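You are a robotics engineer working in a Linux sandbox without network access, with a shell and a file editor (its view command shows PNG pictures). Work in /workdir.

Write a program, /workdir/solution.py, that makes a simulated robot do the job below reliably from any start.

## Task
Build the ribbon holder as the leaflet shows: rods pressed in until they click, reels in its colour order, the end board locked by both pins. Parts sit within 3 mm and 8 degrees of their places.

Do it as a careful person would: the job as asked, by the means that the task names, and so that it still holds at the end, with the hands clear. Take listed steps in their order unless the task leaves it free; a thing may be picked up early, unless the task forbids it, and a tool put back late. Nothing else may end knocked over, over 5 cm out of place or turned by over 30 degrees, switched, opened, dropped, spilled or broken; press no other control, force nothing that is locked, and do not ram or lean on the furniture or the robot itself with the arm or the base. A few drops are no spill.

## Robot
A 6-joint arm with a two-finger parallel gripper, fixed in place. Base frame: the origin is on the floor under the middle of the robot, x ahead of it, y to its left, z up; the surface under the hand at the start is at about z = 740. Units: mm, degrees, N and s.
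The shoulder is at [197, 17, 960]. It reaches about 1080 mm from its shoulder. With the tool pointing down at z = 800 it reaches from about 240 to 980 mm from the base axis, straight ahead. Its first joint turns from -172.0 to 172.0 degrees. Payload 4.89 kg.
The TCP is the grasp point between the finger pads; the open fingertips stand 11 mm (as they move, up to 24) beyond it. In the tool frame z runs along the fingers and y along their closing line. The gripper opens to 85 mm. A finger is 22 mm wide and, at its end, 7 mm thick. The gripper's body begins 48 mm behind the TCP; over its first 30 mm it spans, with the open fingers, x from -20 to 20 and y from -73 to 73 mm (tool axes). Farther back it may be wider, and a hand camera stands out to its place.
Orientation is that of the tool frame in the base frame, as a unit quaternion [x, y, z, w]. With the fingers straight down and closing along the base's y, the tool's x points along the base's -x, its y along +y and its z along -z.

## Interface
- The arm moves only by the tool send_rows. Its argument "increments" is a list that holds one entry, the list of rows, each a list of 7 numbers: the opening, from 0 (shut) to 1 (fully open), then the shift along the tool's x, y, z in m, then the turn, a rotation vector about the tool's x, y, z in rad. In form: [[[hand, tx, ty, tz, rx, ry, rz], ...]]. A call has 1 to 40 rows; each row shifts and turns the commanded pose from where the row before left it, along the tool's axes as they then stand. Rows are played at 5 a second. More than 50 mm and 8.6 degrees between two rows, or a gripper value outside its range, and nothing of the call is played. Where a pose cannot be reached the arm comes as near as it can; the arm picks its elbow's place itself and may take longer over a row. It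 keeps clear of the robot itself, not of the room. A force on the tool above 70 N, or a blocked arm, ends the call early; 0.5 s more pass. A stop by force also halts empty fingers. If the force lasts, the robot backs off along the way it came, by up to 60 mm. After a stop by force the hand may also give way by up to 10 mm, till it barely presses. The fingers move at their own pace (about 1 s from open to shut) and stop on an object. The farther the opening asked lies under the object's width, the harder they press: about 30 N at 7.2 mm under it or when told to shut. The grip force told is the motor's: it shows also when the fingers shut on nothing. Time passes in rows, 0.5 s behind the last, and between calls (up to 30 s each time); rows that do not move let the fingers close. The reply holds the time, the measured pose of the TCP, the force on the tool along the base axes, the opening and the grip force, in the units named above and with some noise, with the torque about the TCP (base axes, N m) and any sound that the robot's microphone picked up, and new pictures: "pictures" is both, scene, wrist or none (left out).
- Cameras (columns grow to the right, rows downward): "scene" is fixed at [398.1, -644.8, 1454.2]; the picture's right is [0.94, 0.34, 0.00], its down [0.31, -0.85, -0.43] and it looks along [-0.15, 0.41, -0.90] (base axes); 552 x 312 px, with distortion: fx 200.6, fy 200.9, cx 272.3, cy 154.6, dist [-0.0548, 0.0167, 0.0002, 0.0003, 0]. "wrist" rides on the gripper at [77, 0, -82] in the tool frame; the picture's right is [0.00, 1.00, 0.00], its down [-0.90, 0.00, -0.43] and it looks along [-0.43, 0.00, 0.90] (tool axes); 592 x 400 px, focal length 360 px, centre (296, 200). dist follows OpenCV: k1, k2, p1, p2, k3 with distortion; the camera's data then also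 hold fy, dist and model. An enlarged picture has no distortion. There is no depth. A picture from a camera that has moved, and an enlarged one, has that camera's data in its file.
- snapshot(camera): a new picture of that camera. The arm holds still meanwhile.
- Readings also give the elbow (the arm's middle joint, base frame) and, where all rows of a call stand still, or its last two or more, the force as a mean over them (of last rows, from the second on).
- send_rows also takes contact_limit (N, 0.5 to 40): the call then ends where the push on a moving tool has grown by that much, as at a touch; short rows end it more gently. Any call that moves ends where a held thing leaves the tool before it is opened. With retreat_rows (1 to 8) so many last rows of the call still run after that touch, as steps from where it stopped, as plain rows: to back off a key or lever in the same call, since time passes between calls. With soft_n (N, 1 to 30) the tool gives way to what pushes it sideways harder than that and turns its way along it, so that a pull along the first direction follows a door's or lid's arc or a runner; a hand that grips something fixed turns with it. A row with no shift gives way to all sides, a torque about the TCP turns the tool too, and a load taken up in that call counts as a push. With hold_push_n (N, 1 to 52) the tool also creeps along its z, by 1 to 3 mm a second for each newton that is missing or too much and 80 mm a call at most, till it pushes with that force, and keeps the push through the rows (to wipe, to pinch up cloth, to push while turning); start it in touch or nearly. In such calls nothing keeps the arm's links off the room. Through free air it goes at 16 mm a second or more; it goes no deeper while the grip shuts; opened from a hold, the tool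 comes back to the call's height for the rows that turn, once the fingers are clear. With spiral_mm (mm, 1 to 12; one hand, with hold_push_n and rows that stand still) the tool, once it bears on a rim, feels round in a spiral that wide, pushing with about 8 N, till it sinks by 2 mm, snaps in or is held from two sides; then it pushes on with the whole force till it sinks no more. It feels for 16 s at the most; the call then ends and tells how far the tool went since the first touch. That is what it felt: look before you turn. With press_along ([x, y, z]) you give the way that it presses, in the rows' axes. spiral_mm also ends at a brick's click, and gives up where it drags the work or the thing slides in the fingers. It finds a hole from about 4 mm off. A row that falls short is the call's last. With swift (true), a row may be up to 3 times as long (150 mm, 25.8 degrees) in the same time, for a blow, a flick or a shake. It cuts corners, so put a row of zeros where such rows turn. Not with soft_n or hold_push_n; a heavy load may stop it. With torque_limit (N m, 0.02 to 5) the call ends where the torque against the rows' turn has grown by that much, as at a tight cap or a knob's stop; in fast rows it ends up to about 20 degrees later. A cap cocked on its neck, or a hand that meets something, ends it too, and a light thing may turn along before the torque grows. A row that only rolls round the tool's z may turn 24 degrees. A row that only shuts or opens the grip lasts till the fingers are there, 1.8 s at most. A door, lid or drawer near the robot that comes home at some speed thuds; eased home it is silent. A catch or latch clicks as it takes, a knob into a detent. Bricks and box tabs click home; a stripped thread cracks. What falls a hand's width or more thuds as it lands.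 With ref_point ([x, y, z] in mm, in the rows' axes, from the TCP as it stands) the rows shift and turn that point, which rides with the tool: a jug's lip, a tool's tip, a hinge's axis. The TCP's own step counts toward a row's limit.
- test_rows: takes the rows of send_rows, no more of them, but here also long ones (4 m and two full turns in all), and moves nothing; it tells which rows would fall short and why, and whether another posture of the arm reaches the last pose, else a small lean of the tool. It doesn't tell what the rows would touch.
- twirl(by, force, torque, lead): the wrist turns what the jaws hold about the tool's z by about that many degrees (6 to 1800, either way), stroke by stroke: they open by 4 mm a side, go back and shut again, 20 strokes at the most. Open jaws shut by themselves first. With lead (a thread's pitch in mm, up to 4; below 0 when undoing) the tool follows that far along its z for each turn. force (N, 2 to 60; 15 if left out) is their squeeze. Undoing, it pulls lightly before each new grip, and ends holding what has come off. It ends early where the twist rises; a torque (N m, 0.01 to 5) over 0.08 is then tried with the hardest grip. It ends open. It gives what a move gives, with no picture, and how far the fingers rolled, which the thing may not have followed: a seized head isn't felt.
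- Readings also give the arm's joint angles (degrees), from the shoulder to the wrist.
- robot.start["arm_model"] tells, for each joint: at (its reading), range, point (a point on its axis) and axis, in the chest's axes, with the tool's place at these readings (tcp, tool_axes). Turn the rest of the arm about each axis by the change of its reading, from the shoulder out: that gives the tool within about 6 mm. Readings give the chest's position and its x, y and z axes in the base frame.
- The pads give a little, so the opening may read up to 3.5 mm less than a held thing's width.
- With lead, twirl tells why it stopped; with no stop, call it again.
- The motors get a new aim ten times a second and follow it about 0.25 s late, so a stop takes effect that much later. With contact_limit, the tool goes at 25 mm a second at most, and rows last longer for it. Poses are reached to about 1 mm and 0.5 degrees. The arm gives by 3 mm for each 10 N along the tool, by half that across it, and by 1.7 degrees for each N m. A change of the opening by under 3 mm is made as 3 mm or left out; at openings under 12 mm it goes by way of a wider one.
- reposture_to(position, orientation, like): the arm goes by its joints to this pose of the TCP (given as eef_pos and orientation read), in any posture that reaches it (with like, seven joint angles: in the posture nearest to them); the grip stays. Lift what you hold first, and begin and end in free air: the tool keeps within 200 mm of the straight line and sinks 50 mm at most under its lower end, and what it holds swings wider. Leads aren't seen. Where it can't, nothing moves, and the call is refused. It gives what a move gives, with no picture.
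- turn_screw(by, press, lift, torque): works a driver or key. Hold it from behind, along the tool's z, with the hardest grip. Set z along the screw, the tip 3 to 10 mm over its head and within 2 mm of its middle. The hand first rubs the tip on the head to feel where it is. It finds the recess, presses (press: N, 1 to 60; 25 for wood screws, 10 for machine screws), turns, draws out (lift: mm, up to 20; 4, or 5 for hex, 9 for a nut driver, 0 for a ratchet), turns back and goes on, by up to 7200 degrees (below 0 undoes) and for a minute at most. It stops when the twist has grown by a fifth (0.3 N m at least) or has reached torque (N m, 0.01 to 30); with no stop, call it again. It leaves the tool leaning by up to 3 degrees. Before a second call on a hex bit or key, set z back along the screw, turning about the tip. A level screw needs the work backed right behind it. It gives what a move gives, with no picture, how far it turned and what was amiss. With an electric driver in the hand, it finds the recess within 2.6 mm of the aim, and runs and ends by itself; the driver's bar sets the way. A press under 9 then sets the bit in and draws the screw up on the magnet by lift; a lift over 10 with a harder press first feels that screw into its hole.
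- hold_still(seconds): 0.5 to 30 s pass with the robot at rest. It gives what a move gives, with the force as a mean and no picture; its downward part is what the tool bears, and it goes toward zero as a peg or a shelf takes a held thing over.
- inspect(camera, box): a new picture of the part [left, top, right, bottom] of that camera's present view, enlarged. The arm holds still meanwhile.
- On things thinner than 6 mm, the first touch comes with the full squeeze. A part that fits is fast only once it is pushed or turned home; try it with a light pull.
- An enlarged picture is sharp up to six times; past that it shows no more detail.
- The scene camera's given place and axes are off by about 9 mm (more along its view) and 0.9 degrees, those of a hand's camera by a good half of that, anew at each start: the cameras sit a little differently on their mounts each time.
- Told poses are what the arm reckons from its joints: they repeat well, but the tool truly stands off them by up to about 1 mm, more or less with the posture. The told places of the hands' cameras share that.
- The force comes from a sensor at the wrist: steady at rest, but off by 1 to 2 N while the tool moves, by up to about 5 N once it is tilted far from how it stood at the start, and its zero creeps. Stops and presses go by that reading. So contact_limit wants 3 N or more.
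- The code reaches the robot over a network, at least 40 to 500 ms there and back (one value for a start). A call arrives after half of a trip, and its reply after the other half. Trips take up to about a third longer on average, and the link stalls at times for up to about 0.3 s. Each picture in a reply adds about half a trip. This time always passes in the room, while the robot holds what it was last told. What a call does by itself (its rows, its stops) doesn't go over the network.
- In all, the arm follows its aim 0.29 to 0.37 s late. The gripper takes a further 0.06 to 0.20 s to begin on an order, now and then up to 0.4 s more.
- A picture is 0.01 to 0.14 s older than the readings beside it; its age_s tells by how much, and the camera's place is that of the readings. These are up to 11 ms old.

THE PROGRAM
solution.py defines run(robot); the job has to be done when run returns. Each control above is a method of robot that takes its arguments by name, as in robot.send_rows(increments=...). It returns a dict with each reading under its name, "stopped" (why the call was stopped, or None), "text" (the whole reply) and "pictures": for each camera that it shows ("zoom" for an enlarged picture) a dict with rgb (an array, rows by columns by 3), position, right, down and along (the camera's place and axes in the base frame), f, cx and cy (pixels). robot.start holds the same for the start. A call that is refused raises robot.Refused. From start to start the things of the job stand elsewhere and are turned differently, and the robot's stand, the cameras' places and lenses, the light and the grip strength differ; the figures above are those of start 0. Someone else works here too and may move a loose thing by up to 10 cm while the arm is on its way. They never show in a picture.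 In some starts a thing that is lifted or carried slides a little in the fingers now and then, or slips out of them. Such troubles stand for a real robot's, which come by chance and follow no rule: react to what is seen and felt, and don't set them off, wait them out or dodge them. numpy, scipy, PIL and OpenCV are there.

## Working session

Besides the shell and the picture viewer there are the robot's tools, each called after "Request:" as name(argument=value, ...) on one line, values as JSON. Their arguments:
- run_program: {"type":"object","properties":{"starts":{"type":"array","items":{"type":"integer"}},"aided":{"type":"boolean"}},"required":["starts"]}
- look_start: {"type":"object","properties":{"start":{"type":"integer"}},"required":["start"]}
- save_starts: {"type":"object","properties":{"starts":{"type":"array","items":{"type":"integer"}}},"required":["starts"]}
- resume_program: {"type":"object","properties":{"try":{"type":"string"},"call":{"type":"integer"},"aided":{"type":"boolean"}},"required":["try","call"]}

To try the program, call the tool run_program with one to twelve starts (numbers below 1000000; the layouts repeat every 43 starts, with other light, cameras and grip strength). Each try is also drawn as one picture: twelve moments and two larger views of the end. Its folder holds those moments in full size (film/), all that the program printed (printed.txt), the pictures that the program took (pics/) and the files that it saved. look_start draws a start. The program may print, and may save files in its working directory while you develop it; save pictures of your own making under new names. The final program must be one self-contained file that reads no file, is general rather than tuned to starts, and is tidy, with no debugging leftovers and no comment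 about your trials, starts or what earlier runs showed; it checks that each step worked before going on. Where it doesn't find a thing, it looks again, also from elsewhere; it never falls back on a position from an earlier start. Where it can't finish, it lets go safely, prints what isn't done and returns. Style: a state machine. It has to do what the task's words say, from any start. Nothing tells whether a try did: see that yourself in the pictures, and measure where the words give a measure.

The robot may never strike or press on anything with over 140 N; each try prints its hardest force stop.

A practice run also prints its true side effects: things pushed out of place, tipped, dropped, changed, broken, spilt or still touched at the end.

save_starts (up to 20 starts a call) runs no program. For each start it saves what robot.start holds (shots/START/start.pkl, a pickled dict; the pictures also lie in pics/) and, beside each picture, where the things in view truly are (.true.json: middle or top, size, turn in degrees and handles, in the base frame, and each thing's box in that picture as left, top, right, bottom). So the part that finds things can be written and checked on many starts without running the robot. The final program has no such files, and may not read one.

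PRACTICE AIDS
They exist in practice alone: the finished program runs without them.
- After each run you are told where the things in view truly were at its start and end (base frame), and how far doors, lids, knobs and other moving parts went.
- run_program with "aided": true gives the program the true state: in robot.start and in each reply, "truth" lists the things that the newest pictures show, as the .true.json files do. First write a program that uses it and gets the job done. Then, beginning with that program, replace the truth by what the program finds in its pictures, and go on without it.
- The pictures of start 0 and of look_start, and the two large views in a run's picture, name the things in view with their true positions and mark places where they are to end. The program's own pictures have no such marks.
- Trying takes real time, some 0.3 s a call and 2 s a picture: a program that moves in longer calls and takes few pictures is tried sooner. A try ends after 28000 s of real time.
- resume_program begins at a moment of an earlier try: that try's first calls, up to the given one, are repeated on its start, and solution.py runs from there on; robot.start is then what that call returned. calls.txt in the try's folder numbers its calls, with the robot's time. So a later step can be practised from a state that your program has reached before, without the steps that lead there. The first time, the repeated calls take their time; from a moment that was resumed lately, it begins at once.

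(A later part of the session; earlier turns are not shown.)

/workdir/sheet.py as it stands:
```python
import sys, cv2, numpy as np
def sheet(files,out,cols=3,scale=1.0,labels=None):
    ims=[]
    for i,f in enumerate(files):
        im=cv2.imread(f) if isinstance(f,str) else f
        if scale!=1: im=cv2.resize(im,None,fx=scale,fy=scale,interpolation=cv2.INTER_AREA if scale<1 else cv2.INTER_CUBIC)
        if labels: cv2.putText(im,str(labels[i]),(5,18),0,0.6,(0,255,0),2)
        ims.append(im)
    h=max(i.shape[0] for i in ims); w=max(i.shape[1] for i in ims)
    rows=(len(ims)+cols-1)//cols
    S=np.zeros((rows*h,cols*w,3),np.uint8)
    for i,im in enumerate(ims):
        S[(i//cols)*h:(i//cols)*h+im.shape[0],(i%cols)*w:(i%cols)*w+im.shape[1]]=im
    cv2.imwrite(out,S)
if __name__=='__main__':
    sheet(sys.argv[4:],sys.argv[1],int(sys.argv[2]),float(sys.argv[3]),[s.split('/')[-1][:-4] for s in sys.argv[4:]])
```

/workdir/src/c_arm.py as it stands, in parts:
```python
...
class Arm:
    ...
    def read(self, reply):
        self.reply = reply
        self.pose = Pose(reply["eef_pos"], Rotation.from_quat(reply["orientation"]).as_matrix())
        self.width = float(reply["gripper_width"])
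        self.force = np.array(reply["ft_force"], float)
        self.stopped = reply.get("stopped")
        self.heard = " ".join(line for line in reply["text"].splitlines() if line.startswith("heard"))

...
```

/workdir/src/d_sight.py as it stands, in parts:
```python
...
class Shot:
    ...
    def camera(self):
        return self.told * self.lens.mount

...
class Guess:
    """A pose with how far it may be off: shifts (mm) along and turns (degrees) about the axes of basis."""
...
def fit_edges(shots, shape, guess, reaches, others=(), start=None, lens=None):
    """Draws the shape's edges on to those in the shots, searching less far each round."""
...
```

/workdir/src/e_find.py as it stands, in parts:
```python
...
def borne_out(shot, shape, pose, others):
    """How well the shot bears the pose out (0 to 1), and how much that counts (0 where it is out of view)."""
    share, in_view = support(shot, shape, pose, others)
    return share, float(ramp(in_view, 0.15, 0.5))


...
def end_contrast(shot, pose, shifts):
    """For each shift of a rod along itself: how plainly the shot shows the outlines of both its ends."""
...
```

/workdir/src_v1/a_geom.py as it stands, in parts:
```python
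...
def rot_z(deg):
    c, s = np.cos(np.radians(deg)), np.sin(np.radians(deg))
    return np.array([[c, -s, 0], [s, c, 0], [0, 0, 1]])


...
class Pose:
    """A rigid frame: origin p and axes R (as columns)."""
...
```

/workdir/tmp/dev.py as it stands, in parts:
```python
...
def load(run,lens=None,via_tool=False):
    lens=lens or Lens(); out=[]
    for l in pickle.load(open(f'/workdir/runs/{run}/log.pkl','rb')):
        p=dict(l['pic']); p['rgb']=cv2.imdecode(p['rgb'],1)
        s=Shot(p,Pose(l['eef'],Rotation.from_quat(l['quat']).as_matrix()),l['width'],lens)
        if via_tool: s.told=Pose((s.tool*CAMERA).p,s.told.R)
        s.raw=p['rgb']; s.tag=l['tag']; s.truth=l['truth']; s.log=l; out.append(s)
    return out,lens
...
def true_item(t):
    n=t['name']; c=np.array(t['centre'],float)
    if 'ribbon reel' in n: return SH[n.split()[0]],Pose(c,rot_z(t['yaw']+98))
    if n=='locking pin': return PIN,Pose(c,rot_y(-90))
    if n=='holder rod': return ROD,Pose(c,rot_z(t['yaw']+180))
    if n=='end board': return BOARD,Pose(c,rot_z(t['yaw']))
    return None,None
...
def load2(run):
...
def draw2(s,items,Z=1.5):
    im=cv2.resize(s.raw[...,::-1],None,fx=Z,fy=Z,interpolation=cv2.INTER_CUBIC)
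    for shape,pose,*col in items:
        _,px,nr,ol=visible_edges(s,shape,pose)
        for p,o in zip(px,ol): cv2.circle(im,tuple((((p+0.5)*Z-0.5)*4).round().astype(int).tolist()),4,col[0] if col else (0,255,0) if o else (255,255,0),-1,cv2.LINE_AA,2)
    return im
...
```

```bash
cd /workdir && ls shots/0 shots/0/pics && python3 - <<'E'
import json,glob
for f in sorted(glob.glob('shots/0/pics/*.true.json')):
    print(f); print(json.dumps(json.load(open(f)))[:2500])
E
ls tmp | head -100
```

```text
shots/0:
pics
start.pkl

shots/0/pics:
000_scene.json
000_scene.png
000_scene.true.json
000_wrist.json
000_wrist.png
000_wrist.true.json
shots/0/pics/000_scene.true.json
{"time_s": 0.0, "things": [{"name": "locking pin", "centre": [241.0, -489.0, 761.0], "size": [18.0, 18.0, 43.0], "yaw": -150.0, "tilt": 0, "foot_top_z": [740.0, 783.0], "box": [241, 182, 247, 189]}, {"name": "locking pin", "centre": [248.0, -654.0, 761.0], "size": [18.0, 18.0, 43.0], "yaw": -146.0, "tilt": 0, "foot_top_z": [740.0, 783.0], "box": [223, 230, 230, 236]}, {"name": "end board", "centre": [-2.0, -504.0, 791.0], "size": [12.0, 156.0, 72.0], "yaw": 178.0, "tilt": 0, "foot_top_z": [755.0, 827.0], "box": [163, 145, 195, 189]}, {"name": "red ribbon reel", "centre": [672.0, -581.0, 776.0], "size": [54.0, 54.0, 25.0], "yaw": 63.0, "tilt": 90, "foot_top_z": [749.0, 803.0], "box": [353, 246, 372, 266]}, {"name": "yellow ribbon reel", "centre": [605.0, -464.0, 776.0], "size": [54.0, 54.0, 25.0], "yaw": 63.0, "tilt": 90, "foot_top_z": [749.0, 803.0], "box": [340, 204, 357, 221]}, {"name": "green ribbon reel", "centre": [729.0, -601.0, 776.0], "size": [54.0, 54.0, 25.0], "yaw": 63.0, "tilt": 90, "foot_top_z": [749.0, 803.0], "box": [370, 258, 390, 281]}, {"name": "blue ribbon reel", "centre": [673.0, -488.0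, 776.0], "size": [54.0, 54.0, 25.0], "yaw": 63.0, "tilt": 90, "foot_top_z": [749.0, 803.0], "box": [359, 217, 376, 236]}, {"name": "purple ribbon reel", "centre": [557.0, -541.0, 776.0], "size": [54.0, 54.0, 34.0], "yaw": 63.0, "tilt": 90, "foot_top_z": [749.0, 803.0], "box": [319, 220, 339, 241]}, {"name": "orange ribbon reel", "centre": [741.0, -512.0, 776.0], "size": [54.0, 54.0, 34.0], "yaw": 63.0, "tilt": 90, "foot_top_z": [749.0, 803.0], "box": [377, 230, 399, 251]}, {"name": "pink ribbon reel", "centre": [616.0, -562.0, 776.0], "size": [54.0, 54.0, 34.0], "yaw": 63.0, "tilt": 90, "foot_top_z": [749.0, 803.0], "box": [336, 233, 356, 255]}, {"name": "holder rod", "centre": [98.0, -453.0, 771.0], "size": [12.0, 12.0, 137.0], "yaw": -4.0, "tilt": 90, "foot_top_z": [765.0, 777.0], "box": [195, 157, 203, 162]}, {"name": "holder rod", "centre": [96.0, -505.0, 771.0], "size": [12.0, 12.0, 137.0], "yaw": -4.0, "tilt": 90, "foot_top_z": [765.0, 777.0], "box": [189, 169, 222, 184]}, {"name": "rod rest", "centre": [70.0, -506.0, 755.0], "size": [200.0, 176.0, 31.0], "yaw": 178.0, "tilt": 0, "foot_top_z": [740.0, 771.0], "box": [165, 149, 235, 209]}, {"name": "ribbon holder leaflet", "centre": [289.0, -874.0, 873.0], "size": [420.0, 193.0, 265.0], "yaw": 179.0, "tilt": 0, "foot_top_z": [740.0, 1005.0], "box": [86, 250, 290, 317]}]}
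shots/0/pics/000_wrist.true.json
{"time_s": 0.0, "things": [{"name": "locking pin", "centre": [241.0, -489.0, 761.0], "size": [18.0, 18.0, 43.0], "yaw": -150.0, "tilt": 0, "foot_top_z": [740.0, 783.0], "box": [284, 88, 302, 110]}, {"name": "locking pin", "centre": [248.0, -654.0, 761.0], "size": [18.0, 18.0, 43.0], "yaw": -146.0, "tilt": 0, "foot_top_z": [740.0, 783.0], "box": [117, 93, 145, 115]}, {"name": "end board", "centre": [-2.0, -504.0, 791.0], "size": [12.0, 156.0, 72.0], "yaw": 178.0, "tilt": 0, "foot_top_z": [755.0, 827.0]}, {"name": "red ribbon reel", "centre": [672.0, -581.0, 776.0], "size": [54.0, 54.0, 25.0], "yaw": 63.0, "tilt": 90, "foot_top_z": [749.0, 803.0], "box": [209, 375, 249, 400]}, {"name": "yellow ribbon reel", "centre": [605.0, -464.0, 776.0], "size": [54.0, 54.0, 25.0], "yaw": 63.0, "tilt": 90, "foot_top_z": [749.0, 803.0], "box": [287, 340, 329, 385]}, {"name": "green ribbon reel", "centre": [729.0, -601.0, 776.0], "size": [54.0, 54.0, 25.0], "yaw": 63.0, "tilt": 90, "foot_top_z": [749.0, 803.0]}, {"name": "blue ribbon reel", "centre": [673.0, -488.0, 776.0], "size": [54.0, 54.0, 25.0], "yaw": 63.0, "tilt": 90, "foot_top_z": [749.0, 803.0], "box": [271, 372, 311, 400]}, {"name": "purple ribbon reel", "centre": [557.0, -541.0, 776.0], "size": [54.0, 54.0, 34.0], "yaw": 63.0, "tilt": 90, "foot_top_z": [749.0, 803.0], "box": [230, 312, 276, 362]}, {"name": "orange ribbon reel", "centre": [741.0, -512.0, 776.0], "size": [54.0, 54.0, 34.0], "yaw": 63.0, "tilt": 90, "foot_top_z": [749.0, 803.0]}, {"name": "pink ribbon reel", "centre": [616.0, -562.0, 776.0], "size": [54.0, 54.0, 34.0], "yaw": 63.0, "tilt": 90, "foot_top_z": [749.0, 803.0], "box": [219, 346, 262, 392]}, {"name": "holder rod", "centre": [98.0, -453.0, 771.0], "size": [12.0, 12.0, 137.0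], "yaw": -4.0, "tilt": 90, "foot_top_z": [765.0, 777.0], "box": [325, 0, 337, 16]}, {"name": "holder rod", "centre": [96.0, -505.0, 771.0], "size": [12.0, 12.0, 137.0], "yaw": -4.0, "tilt": 90, "foot_top_z": [765.0, 777.0], "box": [268, 0, 278, 13]}, {"name": "rod rest", "centre": [70.0, -506.0, 755.0], "size": [200.0, 176.0, 31.0], "yaw": 178.0, "tilt": 0, "foot_top_z": [740.0, 771.0], "box": [178, 0, 367, 25]}, {"name": "ribbon holder leaflet", "centre": [289.0, -874.0, 873.0], "size": [420.0, 193.0, 265.0], "yaw": 179.0, "tilt": 0, "foot_top_z": [740.0, 1005.0], "box": [0, 6, 79, 330]}]}
Q.json
a.png
b.png
cal0.pkl
cal11.pkl
cal14.pkl
cal2.pkl
cal22.pkl
cal28.pkl
cal29.pkl
cal36.pkl
cal4.pkl
cal6.pkl
cal8.pkl
cal9.pkl
collect.py
core.py
dev.py
dims.py
dims2.py
m1.py
m2.py
m3.py
o.png
o2.png
res.pkl
stats.py
t.py
tail.py
tri.py
v1.py
v10.py
v11.py
v12.py
v2.py
v3.py
v4.py
v5.py
v6.py
v7.py
v8.py
v9.py
x0.py
x1.py
```

```bash
cd /workdir && cat > tmp/lay.py <<'E'
import json,glob,numpy as np
np.set_printoptions(suppress=True,linewidth=200,precision=0)
def rz(d):
    c,s=np.cos(np.radians(d)),np.sin(np.radians(d)); return np.array([[c,-s,0],[s,c,0],[0,0,1]])
w=lambda a:(a+180)%360-180
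for n in range(43):
    T={}
    for f in sorted(glob.glob(f'shots/{n}/pics/*.true.json')):
        for t in json.load(open(f))['things']: T[t['name'],tuple(t['centre'])]=t
    T=list(T.values())
    rest=[t for t in T if t['name']=='rod rest']
    if not rest: print(n,'no rest',[t['name'] for t in T]); continue
    r=rest[0]; R=rz(r['yaw']); c=np.array(r['centre'])*(1,1,0)+(0,0,740)
    out=f"{n:2d} rest {c[:2]} yaw {r['yaw']:.0f} "
    for t in T:
        if t['name'] in('holder rod','end board','locking pin'):
            out+=f"| {t['name'][-3:]} {(np.array(t['centre'])-c)@R} {w(t['yaw']-r['yaw']) if t['name']!='locking pin' else 0:.0f}"
    print(out)
E
python3 tmp/lay.py
```

```text
 0 rest [  70. -506.] yaw 178 | pin [-170.  -23.   21.] 0| pin [-183.  142.   21.] 0| ard [72.  1. 51.] 0| rod [-26. -54.  31.] 178| rod [-26.  -2.  31.] 178
 1 rest [ 184. -366.] yaw 165 | pin [-62. 182.  21.] 0| pin [ 21. 263.  21.] 0| ard [72.  1. 51.] 0| rod [-26. -55.  31.] 178| rod [-26.  -2.  31.] 178
2 no rest ['locking pin', 'locking pin', 'end board', 'red ribbon reel', 'yellow ribbon reel', 'green ribbon reel', 'blue ribbon reel', 'purple ribbon reel', 'orange ribbon reel', 'pink ribbon reel', 'holder rod', 'holder rod']
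3 no rest ['locking pin', 'locking pin', 'end board', 'red ribbon reel', 'yellow ribbon reel', 'green ribbon reel', 'blue ribbon reel', 'purple ribbon reel', 'orange ribbon reel', 'pink ribbon reel', 'holder rod', 'holder rod']
4 no rest ['locking pin', 'locking pin', 'end board', 'red ribbon reel', 'yellow ribbon reel', 'green ribbon reel', 'blue ribbon reel', 'purple ribbon reel', 'orange ribbon reel', 'pink ribbon reel', 'holder rod', 'holder rod']
5 no rest ['locking pin', 'locking pin', 'end board', 'red ribbon reel', 'yellow ribbon reel', 'green ribbon reel', 'blue ribbon reel', 'purple ribbon reel', 'orange ribbon reel', 'pink ribbon reel', 'holder rod', 'holder rod']
6 no rest ['locking pin', 'locking pin', 'end board', 'red ribbon reel', 'yellow ribbon reel', 'green ribbon reel', 'blue ribbon reel', 'purple ribbon reel', 'orange ribbon reel', 'pink ribbon reel', 'holder rod', 'holder rod', 'ribbon holder leaflet', 'reel cradle']
 7 rest [411.  75.] yaw -86 | pin [-151.   16.   21.] 0| pin [-12.  58.  26.] 0| ard [72. -0. 51.] 0| rod [-27. -53.  31.] 178| rod [-27.  -1.  31.] 178
 8 rest [ 467. -343.] yaw -147 | pin [-62.  57.  26.] 0| pin [-13.  57.  26.] 0| ard [72.  0. 51.] 0| rod [-26. -55.  31.] 179| rod [-27.  -3.  31.] 179
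 9 rest [387.  88.] yaw -97 | pin [-254.  115.   21.] 0| pin [-11.  59.  26.] 0| ard [73. -0. 51.] 0| rod [-27. -54.  31.] 178| rod [-26.  -1.  31.] 178
10 no rest ['locking pin', 'locking pin', 'end board', 'red ribbon reel', 'yellow ribbon reel', 'green ribbon reel', 'blue ribbon reel', 'purple ribbon reel', 'orange ribbon reel', 'pink ribbon reel', 'holder rod', 'holder rod']
11 no rest ['locking pin', 'locking pin', 'end board', 'red ribbon reel', 'yellow ribbon reel', 'blue ribbon reel', 'purple ribbon reel', 'orange ribbon reel', 'pink ribbon reel', 'holder rod', 'holder rod']
12 rest [405.  26.] yaw -116 | pin [-184.  -79.   21.] 0| pin [-12.  57.  26.] 0| ard [71.  0. 51.] 0| rod [-27. -54.  31.] 179| rod [-27.  -2.  31.] 179
13 no rest ['locking pin', 'locking pin', 'end board', 'red ribbon reel', 'yellow ribbon reel', 'green ribbon reel', 'blue ribbon reel', 'purple ribbon reel', 'orange ribbon reel', 'pink ribbon reel', 'holder rod', 'holder rod', 'reel cradle']
14 no rest ['locking pin', 'locking pin', 'end board', 'red ribbon reel', 'yellow ribbon reel', 'green ribbon reel', 'blue ribbon reel', 'purple ribbon reel', 'orange ribbon reel', 'pink ribbon reel', 'holder rod', 'holder rod']
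15 rest [  27. -606.] yaw 156 | pin [-170. -183.   21.] 0| pin [-12.  58.  26.] 0| ard [72. -1. 51.] 0| rod [-26. -54.  31.] 179| rod [-26.  -2.  31.] 179
16 rest [ 164. -403.] yaw -173 | pin [-78. 203.  21.] 0| pin [148. 109.  21.] 0| ard [72.  0. 51.] 0| rod [-27. -54.  31.] 178| rod [-26.  -2.  31.] 178
17 no rest ['locking pin', 'locking pin', 'end board', 'red ribbon reel', 'yellow ribbon reel', 'green ribbon reel', 'blue ribbon reel', 'purple ribbon reel', 'orange ribbon reel', 'pink ribbon reel', 'holder rod', 'holder rod', 'reel cradle']
18 rest [ 208. -504.] yaw -169 | pin [-193.   27.   21.] 0| pin [-12.  58.  26.] 0| ard [72. -1. 51.] 0| rod [-27. -54.  31.] 178| rod [-27.  -2.  31.] 178
19 rest [  90. -491.] yaw -170 | pin [-139.  166.   21.] 0| pin [-12.  58.  26.] 0| ard [72.  0. 51.] 0| rod [-27. -53.  31.] 178| rod [-27.  -1.  31.] 178
20 rest [349. 312.] yaw -105 | pin [  0. 192.  21.] 0| pin [-11.  58.  26.] 0| ard [72.  1. 51.] 0| rod [-27. -54.  31.] 178| rod [-26.  -2.  31.] 178
21 rest [ 101. -606.] yaw -172 | pin [-175.   84.   21.] 0| pin [-13.  57.  26.] 0| rod [-27. -55.  31.] 179| rod [-27.  -2.  31.] 179
22 rest [316. 262.] yaw -92 | pin [-119.  231.   21.] 0| pin [-12.  59.  26.] 0| ard [72.  1. 51.] 0| rod [-26. -54.  31.] 178| rod [-26.  -2.  31.] 178
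23 no rest ['locking pin', 'locking pin', 'end board', 'red ribbon reel', 'yellow ribbon reel', 'green ribbon reel', 'blue ribbon reel', 'purple ribbon reel', 'orange ribbon reel', 'pink ribbon reel', 'holder rod', 'holder rod', 'reel cradle']
24 rest [348. 138.] yaw -104 | pin [-207.  105.   21.] 0| pin [-151.  246.   21.] 0| ard [72.  0. 51.] 0| rod [-26. -54.  31.] 178| rod [-26.  -2.  31.] 178
25 no rest ['locking pin', 'locking pin', 'end board', 'red ribbon reel', 'yellow ribbon reel', 'green ribbon reel', 'blue ribbon reel', 'purple ribbon reel', 'orange ribbon reel', 'pink ribbon reel', 'holder rod', 'holder rod', 'reel cradle']
26 no rest ['locking pin', 'locking pin', 'end board', 'red ribbon reel', 'yellow ribbon reel', 'green ribbon reel', 'blue ribbon reel', 'purple ribbon reel', 'orange ribbon reel', 'pink ribbon reel', 'holder rod', 'holder rod']
27 rest [ 163. -439.] yaw 173 | pin [-178.  192.   21.] 0| pin [-20. 145.  21.] 0| ard [71.  1. 51.] 0| rod [-27. -54.  31.] 178| rod [-27.  -2.  31.] 178
28 rest [442. 208.] yaw -95 | pin [-203.   -2.   21.] 0| pin [-12.  57.  26.] 0| ard [72.  0. 51.] 0| rod [-26. -55.  31.] 179| rod [-26.  -2.  31.] 179
29 no rest ['locking pin', 'locking pin', 'end board', 'red ribbon reel', 'yellow ribbon reel', 'green ribbon reel', 'blue ribbon reel', 'purple ribbon reel', 'orange ribbon reel', 'pink ribbon reel', 'holder rod', 'holder rod', 'ribbon holder leaflet', 'reel cradle']
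30 no rest ['locking pin', 'locking pin', 'end board', 'red ribbon reel', 'yellow ribbon reel', 'green ribbon reel', 'blue ribbon reel', 'purple ribbon reel', 'orange ribbon reel', 'pink ribbon reel', 'holder rod', 'holder rod', 'reel cradle']
31 rest [ 149. -406.] yaw -169 | pin [-138.   79.   21.] 0| pin [ -2. 199.  21.] 0| ard [72.  0. 51.] 0| rod [-27. -54.  31.] 178| rod [-26.  -1.  31.] 178
32 rest [  91. -556.] yaw -179 | pin [-194.   21.   21.] 0| pin [-12.  58.  26.] 0| ard [72. -0. 51.] 0| rod [-27. -54.  31.] 178| rod [-27.  -2.  31.] 178
33 rest [ 102. -475.] yaw -179 | pin [-62.  58.  26.] 0| pin [-18. 142.  21.] 0| ard [72.  1. 51.] 0| rod [-26. -54.  31.] 179| rod [-26.  -2.  31.] 179
34 no rest ['locking pin', 'locking pin', 'end board', 'red ribbon reel', 'yellow ribbon reel', 'green ribbon reel', 'blue ribbon reel', 'purple ribbon reel', 'orange ribbon reel', 'pink ribbon reel', 'holder rod', 'holder rod', 'reel cradle']
35 rest [ 259. -555.] yaw 179 | pin [-133.  -35.   21.] 0| pin [-12.  58.  26.] 0| ard [72.  0. 51.] 0| rod [-26. -54.  31.] 179| rod [-26.  -2.  31.] 179
36 no rest ['locking pin', 'locking pin', 'end board', 'red ribbon reel', 'yellow ribbon reel', 'green ribbon reel', 'blue ribbon reel', 'purple ribbon reel', 'orange ribbon reel', 'pink ribbon reel', 'holder rod', 'holder rod', 'reel cradle']
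37 rest [342. 254.] yaw -99 | pin [-127.  172.   21.] 0| pin [-12.  58.  26.] 0| ard [72.  0. 51.] 0| rod [-26. -55.  31.] 179| rod [-26.  -2.  31.] 179
38 rest [343. 239.] yaw -98 | pin [-144.  134.   21.] 0| pin [-95. 274.  21.] 0| ard [72. -1. 51.] 0| rod [-27. -54.  31.] 178| rod [-27.  -2.  31.] 178
39 rest [  65. -522.] yaw -164 | pin [-164.  102.   21.] 0| pin [-12.  59.  26.] 0| ard [72.  0. 51.] 0| rod [-27. -54.  31.] 179| rod [-27.  -2.  31.] 179
40 rest [ 178. -366.] yaw 178 | pin [-151.  105.   21.] 0| pin [-12.  59.  26.] 0| ard [72.  1. 51.] 0| rod [-26. -54.  31.] 179| rod [-27.  -2.  31.] 179
41 no rest ['locking pin', 'locking pin', 'end board', 'red ribbon reel', 'yellow ribbon reel', 'green ribbon reel', 'blue ribbon reel', 'purple ribbon reel', 'orange ribbon reel', 'pink ribbon reel', 'holder rod', 'holder rod']
42 rest [335. 332.] yaw -100 | pin [ -4. 146.  21.] 0| pin [-12.  58.  26.] 0| ard [72.  1. 51.] 0| rod [-26. -54.  31.] 179| rod [-27.  -2.  31.] 179
```

```bash
cd /workdir && sed -n 17,45p runs/019_start8/trace.txt | cut -c1-170; cat > tmp/r1.py <<'E'
exec(open('/workdir/tmp/dev.py').read())
shifts=np.arange(-16,16.1,0.5)
ims=[]
for run in ['019_start8','019_start1','019_start2','019_start3','019_start5','019_start6','016_start4','016_start7']:
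    for i,s in enumerate(load2(run)):
        if s.tag not in('survey','locate','approach') or (s.tag!='survey' and 'rod' not in s.step): continue
        for t in s.truth:
            if t['name']!='holder rod' or t['centre'][2]!=771: continue
            _,pose=true_item(t)
            if borne_out(s,ROD,pose,[])[1]==0: continue
            pose=fit_edges([s],ROD,Guess(pose,(0.1,3,0.3),(0.1,0.1,1),pose.R),(4,3,2))
            a=end_contrast(s,pose,shifts); b=end_contrast(s,pose*Pose(R=rot_z(180)),shifts)
            far=np.abs(shifts)>5
            print(run[-6:],i,s.tag[:4],s.step[:4],f"d{np.linalg.norm(s.camera.p-pose.p):.0f} sup {borne_out(s,ROD,pose,[])[0]:.2f} best {shifts[a.argmax()]:5.1f} {a.max():.2f} | far {shifts[far][a[far].argmax()]:5.1f} {a[far].max():.2f} | flip {shifts[b.argmax()]:5.1f} {b.max():.2f}")
            if run=='019_start8' and s.tag!='survey': ims.append(draw2(s,[(ROD,pose)],1.0))
cv2.imwrite('tmp/o.png',np.vstack([np.hstack(ims[:2]),np.hstack(ims[-2:])]))
E
python3 tmp/r1.py | head -90
```

```text
[27s c20] locate far rod
     confirm True rod [284.   51.7  30.9] moved [  1.6 179.8] axis [ 56.1 -11.7   0.7] true-est [-0.1  0.3  1.6] tilt 90
[41s c22] approach far rod
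     confirm True rod [283.9  51.3  31.7] moved [0.9 0.4] axis [ 56.1 -11.5   0.3] true-est [-0.   0.6  0.8] tilt 90
[44s c24] take far rod
     rows 10 lim 5 tcp [285.   51.2  48.1] off None F [-0.  -0.3  0.2] w 34.3  []
[51s c28] carry far rod
     measure 0.93 shift [ 1.4  0.4 -0.7] turn [ 0.  -0.3  0.1] holder [ 0.5 -0.1 -0.1] w 11.6 true-est [-1.2  0.8  0.3] tilt 90
[59s c33] fit_rod far rod
     rows 6 lim 11 tcp [61.7 38.3 67.4] off [ 6.1 -0.1 -0.1] F [ 0.1  0.1 -0.2] w 11.6  []
     rows 5 lim 24 tcp [54.7 38.4 67.2] off [-0.8  0.  -0.2] F [14.6 -0.9  1.4] w 11.6  ['heard: snap']
[62s c35] let_go far rod
[66s c38] check far rod
     proud 0.3 true-est [-0.8  0.4  0.2] tilt 90
[68s c40] next_step far rod
[68s c40] locate near rod
     confirm True rod [275.5   0.1  30.8] moved [  2.7 179.7] axis [ 56.1 -11.4   0.7] true-est [-1.3  0.9  1.5] tilt 90
[71s c42] approach near rod
     confirm True rod [288.9  -2.8  31.3] moved [13.7  0.2] axis [ 56.1 -11.5   0.5] true-est [-14.7   3.8   1.1] tilt 90
     confirm True rod [273.2   0.4  31.1] moved [16.   0.1] axis [ 56.1 -11.5   0.4] true-est [1.  0.6 1.2] tilt 90
     confirm True rod [273.9   0.3  31.4] moved [0.8 0.2] axis [ 56.1 -11.4   0.2] true-est [0.3 0.8 1. ] tilt 90
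[77s c46] take near rod
     rows 10 lim 5 tcp [274.7   0.1  47.5] off None F [-0.  -0.1  0.6] w 34.3  []
[84s c50] carry near rod
     measure 0.9 shift [ 1.   0.4 -0.9] turn [0.  0.1 0.1] holder [0.5 0.  0.6] w 11.6 true-est [-0.4  0.6  0.6] tilt 90
[92s c55] fit_rod near rod
     rows 6 lim 11 tcp [ 62.  -37.3  67.3] off [ 6.   0.3 -0.5] F [ 0.7 -1.6 -0.3] w 11.6  []
     rows 6 lim 24 tcp [ 54.3 -37.6  66.5] off [-1.5 -0.  -1.4] F [15.1 -1.8 -0.2] w 11.6  []
[96s c57] let_go near rod
start8 8 surv  d378 sup 0.77 best  -0.5 0.71 | far  12.0 0.69 | flip -12.0 0.98
start8 8 surv  d372 sup 0.60 best   1.0 0.64 | far  11.0 0.61 | flip -12.0 0.78
start8 9 surv  d401 sup 0.76 best  16.0 0.58 | far  16.0 0.58 | flip  -2.5 0.61
start8 9 surv  d413 sup 0.87 best   0.0 0.68 | far  16.0 0.55 | flip  -0.5 0.64
start8 10 loca far  d206 sup 0.87 best   0.5 1.13 | far  10.0 0.89 | flip -11.0 0.73
start8 10 loca far  d219 sup 0.83 best   0.5 1.15 | far  12.5 0.36 | flip  -1.0 0.73
start8 11 appr far  d175 sup 0.91 best  -0.5 0.61 | far  15.5 0.47 | flip   0.5 0.76
start8 11 appr far  d168 sup 0.75 best   0.5 0.61 | far  15.0 0.08 | flip  -0.5 0.88
start8 14 loca near d220 sup 0.77 best   1.0 0.99 | far  15.0 0.71 | flip -12.5 0.88
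start8 15 appr near d169 sup 0.82 best   0.0 1.02 | far  15.5 0.58 | flip   0.0 0.88
start8 16 appr near d176 sup 0.81 best   0.0 1.25 | far  16.0 0.78 | flip   0.0 1.42
start8 17 appr near d168 sup 0.79 best   0.0 0.94 | far  15.5 0.56 | flip   0.0 1.04
start1 8 surv  d423 sup 0.78 best  -1.0 0.85 | far  -5.5 0.64 | flip   1.0 0.83
start1 8 surv  d399 sup 0.81 best  -1.5 0.98 | far  -5.5 0.75 | flip   1.0 0.94
start1 9 surv  d385 sup 0.85 best  13.5 0.51 | far  13.5 0.51 | flip  -9.0 0.27
start1 9 surv  d378 sup 0.74 best  -2.5 0.59 | far  13.5 0.57 | flip   2.0 0.59
start1 10 loca far  d199 sup 0.85 best  -3.0 1.19 | far   8.0 0.61 | flip  -9.0 0.76
start1 10 loca far  d213 sup 0.76 best  -1.5 1.22 | far  16.0 0.36 | flip -10.5 0.39
start1 11 appr far  d169 sup 0.84 best  -2.5 0.73 | far  15.0 0.42 | flip   2.0 0.85
start1 11 appr far  d163 sup 0.27 best  -2.0 0.65 | far  -6.5 -0.09 | flip   2.0 1.08
start1 14 loca near d210 sup 0.78 best  -1.5 1.10 | far  12.0 0.75 | flip -10.0 1.12
start1 15 appr near d163 sup 0.81 best  -2.5 1.39 | far  14.5 0.79 | flip   2.0 1.28
start2 9 surv  d383 sup 0.82 best  -0.5 0.43 | far  13.5 0.27 | flip   1.0 0.23
start2 9 surv  d366 sup 0.70 best   0.0 0.64 | far  12.5 0.33 | flip   0.0 0.24
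start2 10 surv  d360 sup 0.79 best  13.5 0.68 | far  13.5 0.68 | flip -11.0 0.47
start2 10 surv  d364 sup 0.76 best   0.5 0.64 | far  13.5 0.56 | flip -11.5 0.46
start2 11 loca far  d205 sup 0.83 best  -1.0 0.88 | far  13.5 0.72 | flip -10.5 0.65
start2 11 loca far  d231 sup 0.87 best   0.0 1.15 | far  11.0 0.49 | flip   1.0 0.89
start2 12 appr far  d154 sup 0.80 best  -0.5 1.82 | far  13.0 -0.04 | flip   0.0 1.12
start2 12 appr far  d163 sup 0.78 best  -0.5 0.80 | far  -5.5 0.14 | flip   0.5 1.14
start2 15 loca near d204 sup 0.78 best  -1.0 0.87 | far  15.0 0.23 | flip -11.5 0.44
start2 16 appr near d154 sup 0.83 best  -0.5 1.50 | far  -9.0 -0.35 | flip  -1.0 1.18
start3 8 surv  d421 sup 0.87 best  -1.5 0.38 | far  10.0 0.34 | flip   1.5 0.22
start3 8 surv  d398 sup 0.82 best  -1.5 0.59 | far  14.0 0.27 | flip   0.0 0.23
start3 9 surv  d372 sup 0.82 best   1.5 0.29 | far  10.5 0.28 | flip -11.0 0.17
start3 9 surv  d368 sup 0.61 best  -1.0 0.61 | far  15.5 0.44 | flip -11.5 0.61
start3 10 loca far  d211 sup 0.73 best  -0.5 1.19 | far  13.0 0.68 | flip -11.5 0.77
start3 10 loca far  d238 sup 0.77 best  -0.5 0.88 | far  10.5 0.54 | flip -10.5 0.87
start3 11 appr far  d163 sup 0.76 best  -1.5 2.12 | far  15.5 1.30 | flip   1.0 1.72
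start3 11 appr far  d173 sup 0.77 best  -3.5 0.72 | far -15.5 0.21 | flip   1.5 0.89
start3 14 loca near d213 sup 0.79 best  -1.5 1.31 | far  14.5 0.42 | flip   1.0 0.70
start3 15 appr near d164 sup 0.48 best  -2.5 0.99 | far  16.0 0.23 | flip   2.0 1.18
start5 8 surv  d415 sup 0.80 best   2.5 0.50 | far  14.5 0.47 | flip  -2.5 0.34
start5 8 surv  d394 sup 0.86 best   1.0 0.62 | far -16.0 0.35 | flip  -1.0 0.27
start5 9 surv  d370 sup 0.80 best   1.5 0.83 | far  13.5 0.73 | flip -13.5 1.04
start5 9 surv  d369 sup 0.71 best   1.5 0.79 | far  16.0 0.50 | flip -11.5 0.84
start5 10 loca far  d214 sup 0.80 best   1.0 1.12 | far  13.0 0.78 | flip -13.0 0.73
start5 10 loca far  d241 sup 0.83 best   0.5 1.02 | far  13.0 0.60 | flip -12.0 0.94
start5 11 appr far  d167 sup 0.81 best   0.5 2.15 | far  15.0 0.85 | flip  -1.0 1.73
start5 11 appr far  d176 sup 0.86 best  -1.0 0.70 | far -16.0 0.37 | flip   0.5 1.08
start5 14 loca near d214 sup 0.79 best   0.5 1.35 | far  16.0 0.33 | flip  -0.5 0.76
start5 15 appr near d166 sup 0.81 best   0.5 1.77 | far  -5.5 0.25 | flip  -0.5 0.99
start6 8 surv  d436 sup 0.56 best  -2.5 0.44 | far  14.0 0.30 | flip   2.0 0.27
start6 8 surv  d410 sup 0.75 best  -1.5 0.51 | far  11.5 0.22 | flip -10.5 0.21
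start6 9 surv  d371 sup 0.65 best  -3.5 0.68 | far  16.0 0.64 | flip  -9.5 0.68
start6 10 loca far  d202 sup 0.74 best   9.0 1.16 | far   9.0 1.16 | flip   1.0 0.70
start6 10 loca far  d219 sup 0.76 best  -0.5 1.36 | far  11.0 0.66 | flip   0.5 0.86
start6 11 appr far  d178 sup 0.79 best  -1.5 0.57 | far  14.5 0.46 | flip   1.0 0.65
start6 11 appr far  d170 sup 0.77 best  -2.0 1.65 | far  14.0 0.28 | flip   0.0 1.32
start6 47 loca near d196 sup 0.18 best  13.5 0.38 | far  13.5 0.38 | flip -13.5 0.28
start6 48 loca near d217 sup 0.18 best  14.5 0.50 | far  14.5 0.50 | flip  16.0 0.16
start6 49 appr near d166 sup 0.11 best  16.0 -0.11 | far  16.0 -0.11 | flip  14.0 -0.61
start4 8 surv  d405 sup 0.86 best   1.5 0.46 | far  14.0 0.37 | flip  -1.0 0.38
start4 8 surv  d385 sup 0.79 best   3.5 0.50 | far   5.5 0.44 | flip  -2.5 0.29
start4 9 surv  d371 sup 0.71 best  -1.0 0.57 | far  14.0 0.55 | flip   1.0 0.43
start4 9 surv  d372 sup 0.65 best   1.0 0.58 | far  16.0 0.41 | flip -11.5 0.26
start4 10 loca far  d209 sup 0.79 best  -0.5 1.02 | far  11.5 0.87 | flip -11.5 0.63
start4 10 loca far  d236 sup 0.84 best   0.0 1.01 | far   8.5 0.53 | flip  -0.5 0.73
start4 11 appr far  d157 sup 0.81 best  -0.5 1.53 | far  16.0 0.30 | flip   0.5 0.89
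start4 11 appr far  d165 sup 0.81 best  -2.5 0.63 | far -16.0 0.24 | flip   1.0 1.05
start4 14 loca near d209 sup 0.86 best   0.5 1.32 | far  15.0 0.21 | flip  -0.5 0.77
start4 15 appr near d159 sup 0.85 best  -0.5 1.22 | far  16.0 0.00 | flip   0.0 0.93
start7 8 surv  d391 sup 0.93 best   0.5 0.50 | far  -5.5 0.28 | flip   1.5 0.35
start7 8 surv  d377 sup 0.77 best   0.0 0.63 | far  10.5 0.21 | flip  -1.0 0.26
start7 9 surv  d372 sup 0.88 best  -1.5 0.69 | far  13.0 0.64 | flip -10.5 0.62
start7 9 surv  d380 sup 0.79 best   1.0 0.69 | far  16.0 0.51 | flip -12.5 0.64
start7 10 loca far  d219 sup 0.84 best   0.0 0.67 | far  12.0 0.66 | flip -10.0 0.36
start7 10 loca far  d244 sup 0.90 best   0.5 1.19 | far  12.0 0.52 | flip -12.0 0.91
start7 11 appr far  d164 sup 0.87 best  -0.5 1.28 | far  16.0 0.25 | flip   0.5 1.00
start7 11 appr far  d174 sup 0.81 best  -1.5 0.61 | far -16.0 0.34 | flip   1.5 0.97
start7 14 loca near d217 sup 0.80 best   0.0 1.01 | far  15.5 0.37 | flip  -0.5 0.53
start7 15 appr near d165 sup 0.93 best   0.0 1.40 | far  10.5 0.11 | flip  -0.5 0.78
```

```bash
cd /workdir && cat > tmp/r2.py <<'E'
exec(open('/workdir/tmp/dev.py').read())
ims=[]
for run,idx in [('019_start8',(14,15)),('019_start6',(10,11)),('016_start7',(10,11))]:
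    S=load2(run)
    for i in idx:
        ims.append(S[i].raw[...,::-1])
cv2.imwrite('tmp/o.png',np.vstack([np.hstack(ims[k:k+2]) for k in (0,2,4)]))
E
python3 tmp/r2.py
```

```text
(no output)
```

View /workdir/tmp/o.png

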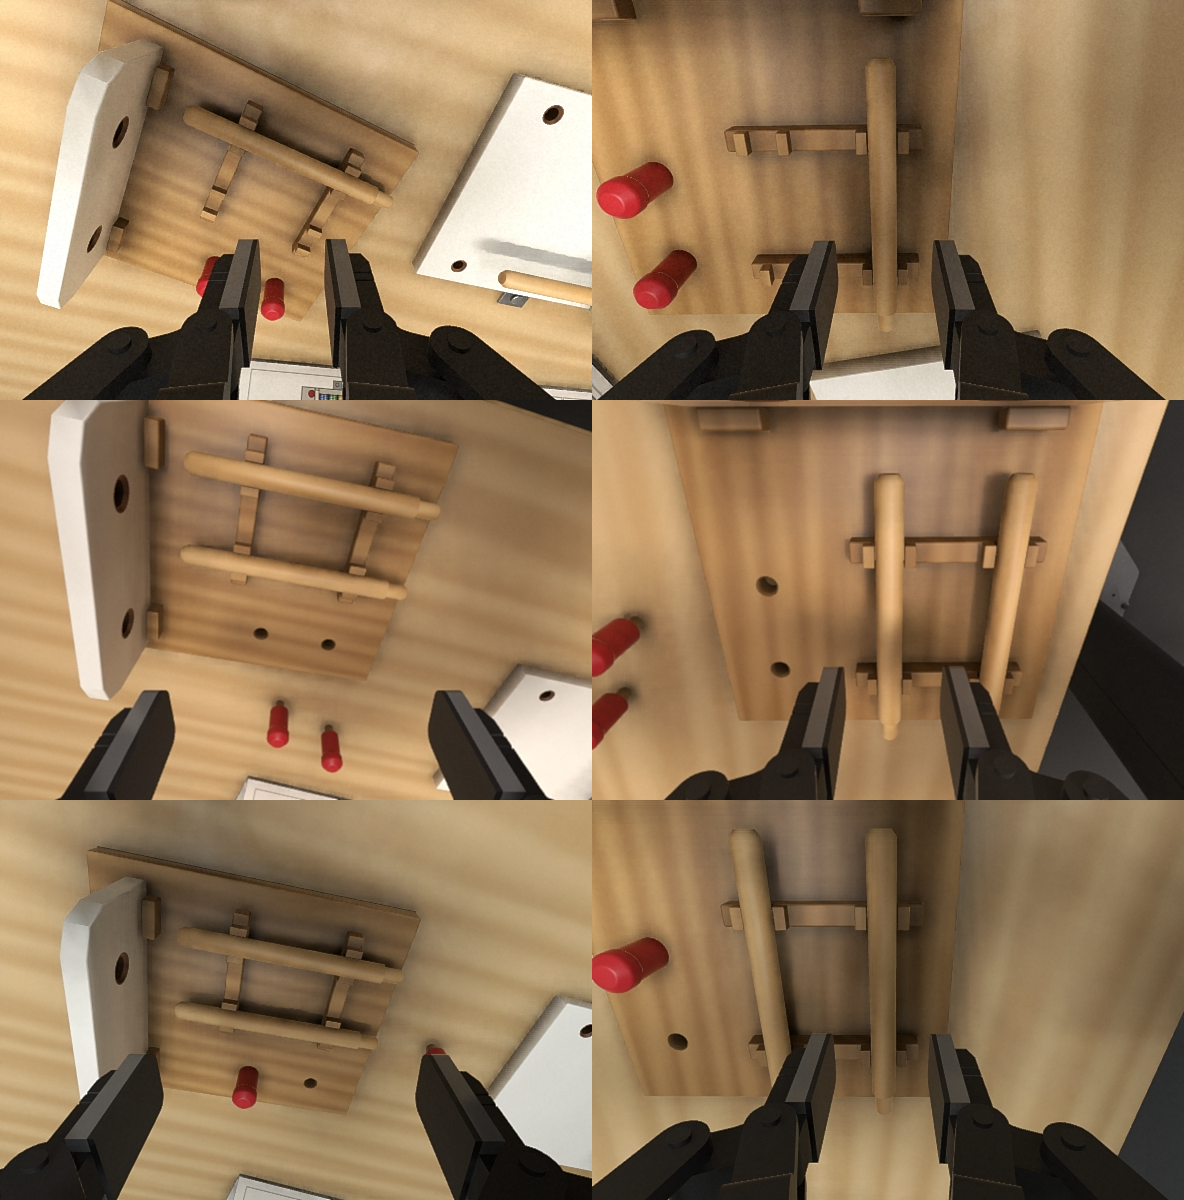

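```bash
cd /workdir && sed -n 45,60p runs/019_start8/trace.txt | cut -c1-170; grep -h "lim 24" runs/01[69]*/trace.txt | cut -c1-150
```

```text
[96s c57] let_go near rod
[100s c60] check near rod
     proud 2.1 true-est [ 0.9  1.5 -1.8] tilt 92
[102s c62] press near rod
     rows 11 lim 5 tcp [148.5 -37.5  69.2] off None F [-0.3 -0.6  0.3] w 0.0  []
     rows 9 lim 38 tcp [136.9 -37.4  69.5] off None F [37.3 -0.2  1. ] w 0.0  ['heard: snap']
[112s c68] check near rod
     proud 0.4 true-est [0.2 0.8 0.2] tilt 90
[114s c70] next_step near rod
[114s c70] locate purple reel
     confirm True reel [-83.  -64.   34.9] moved [1.4 1.6] axis [-56.6   8.9  -0.3] true-est [-0.4  0.2  0.5] tilt 90
[116s c72] approach purple reel
     confirm True reel [-83.1 -64.1  34.3] moved [0.6 0.1] axis [56.6 -9.   0.4] true-est [-0.3  0.2  1.1] tilt 90
[119s c74] take purple reel
     rows 10 lim 5 tcp [-77.7 -64.3  42.2] off None F [-0.5 -0.5  0.6] w 70.3  []
[126s c78] carry purple reel
     rows 6 lim 24 tcp [55.5 38.4 68.1] off [ 0.  -0.2  0.2] F [18.9 -2.4  5.5] w 11.6  ['heard: snap']
     rows 6 lim 24 tcp [ 55.3 -37.9  68.2] off [-0.  -0.5 -0.4] F [17.2 -2.  -0. ] w 11.6  ['heard: snap']
     rows 5 lim 24 tcp [55.4 38.7 68.4] off [ 0.   0.3 -0.3] F [17.5 -2.3  2.7] w 11.5  ['heard: snap']
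     rows 6 lim 24 tcp [ 56.  -37.1  67.6] off [-0.1 -0.1 -0.4] F [18.8 -4.   2.2] w 11.5  ['heard: snap']
     rows 5 lim 24 tcp [54.7 38.3 67.9] off [-1.  -0.2 -0.6] F [16.5 -3.8  1.2] w 11.5  ['heard: snap']
     rows 5 lim 24 tcp [ 54.7 -37.9  68.1] off [-0.8 -0.4 -0.7] F [15.3 -3.3 -0.8] w 11.5  ['heard: snap']
     rows 6 lim 24 tcp [55.6 38.2 67.1] off [-0.2 -0.1 -0.3] F [17.7 -2.8  3.1] w 11.6  ['heard: snap']
     rows 6 lim 24 tcp [ 55.4 -37.7  67.8] off [-0.7  0.1 -0.3] F [17.9 -3.1  0. ] w 11.6  ['heard: snap']
     rows 6 lim 24 tcp [55.6 38.  73.5] off [ 0.2 -0.5  0.3] F [18.9 -1.1  0.2] w 11.6  ['heard: snap']
     rows 5 lim 24 tcp [54.7 38.4 67.2] off [-0.8  0.  -0.2] F [14.6 -0.9  1.4] w 11.6  ['heard: snap']
     rows 6 lim 24 tcp [ 54.3 -37.6  66.5] off [-1.5 -0.  -1.4] F [15.1 -1.8 -0.2] w 11.6  []
```

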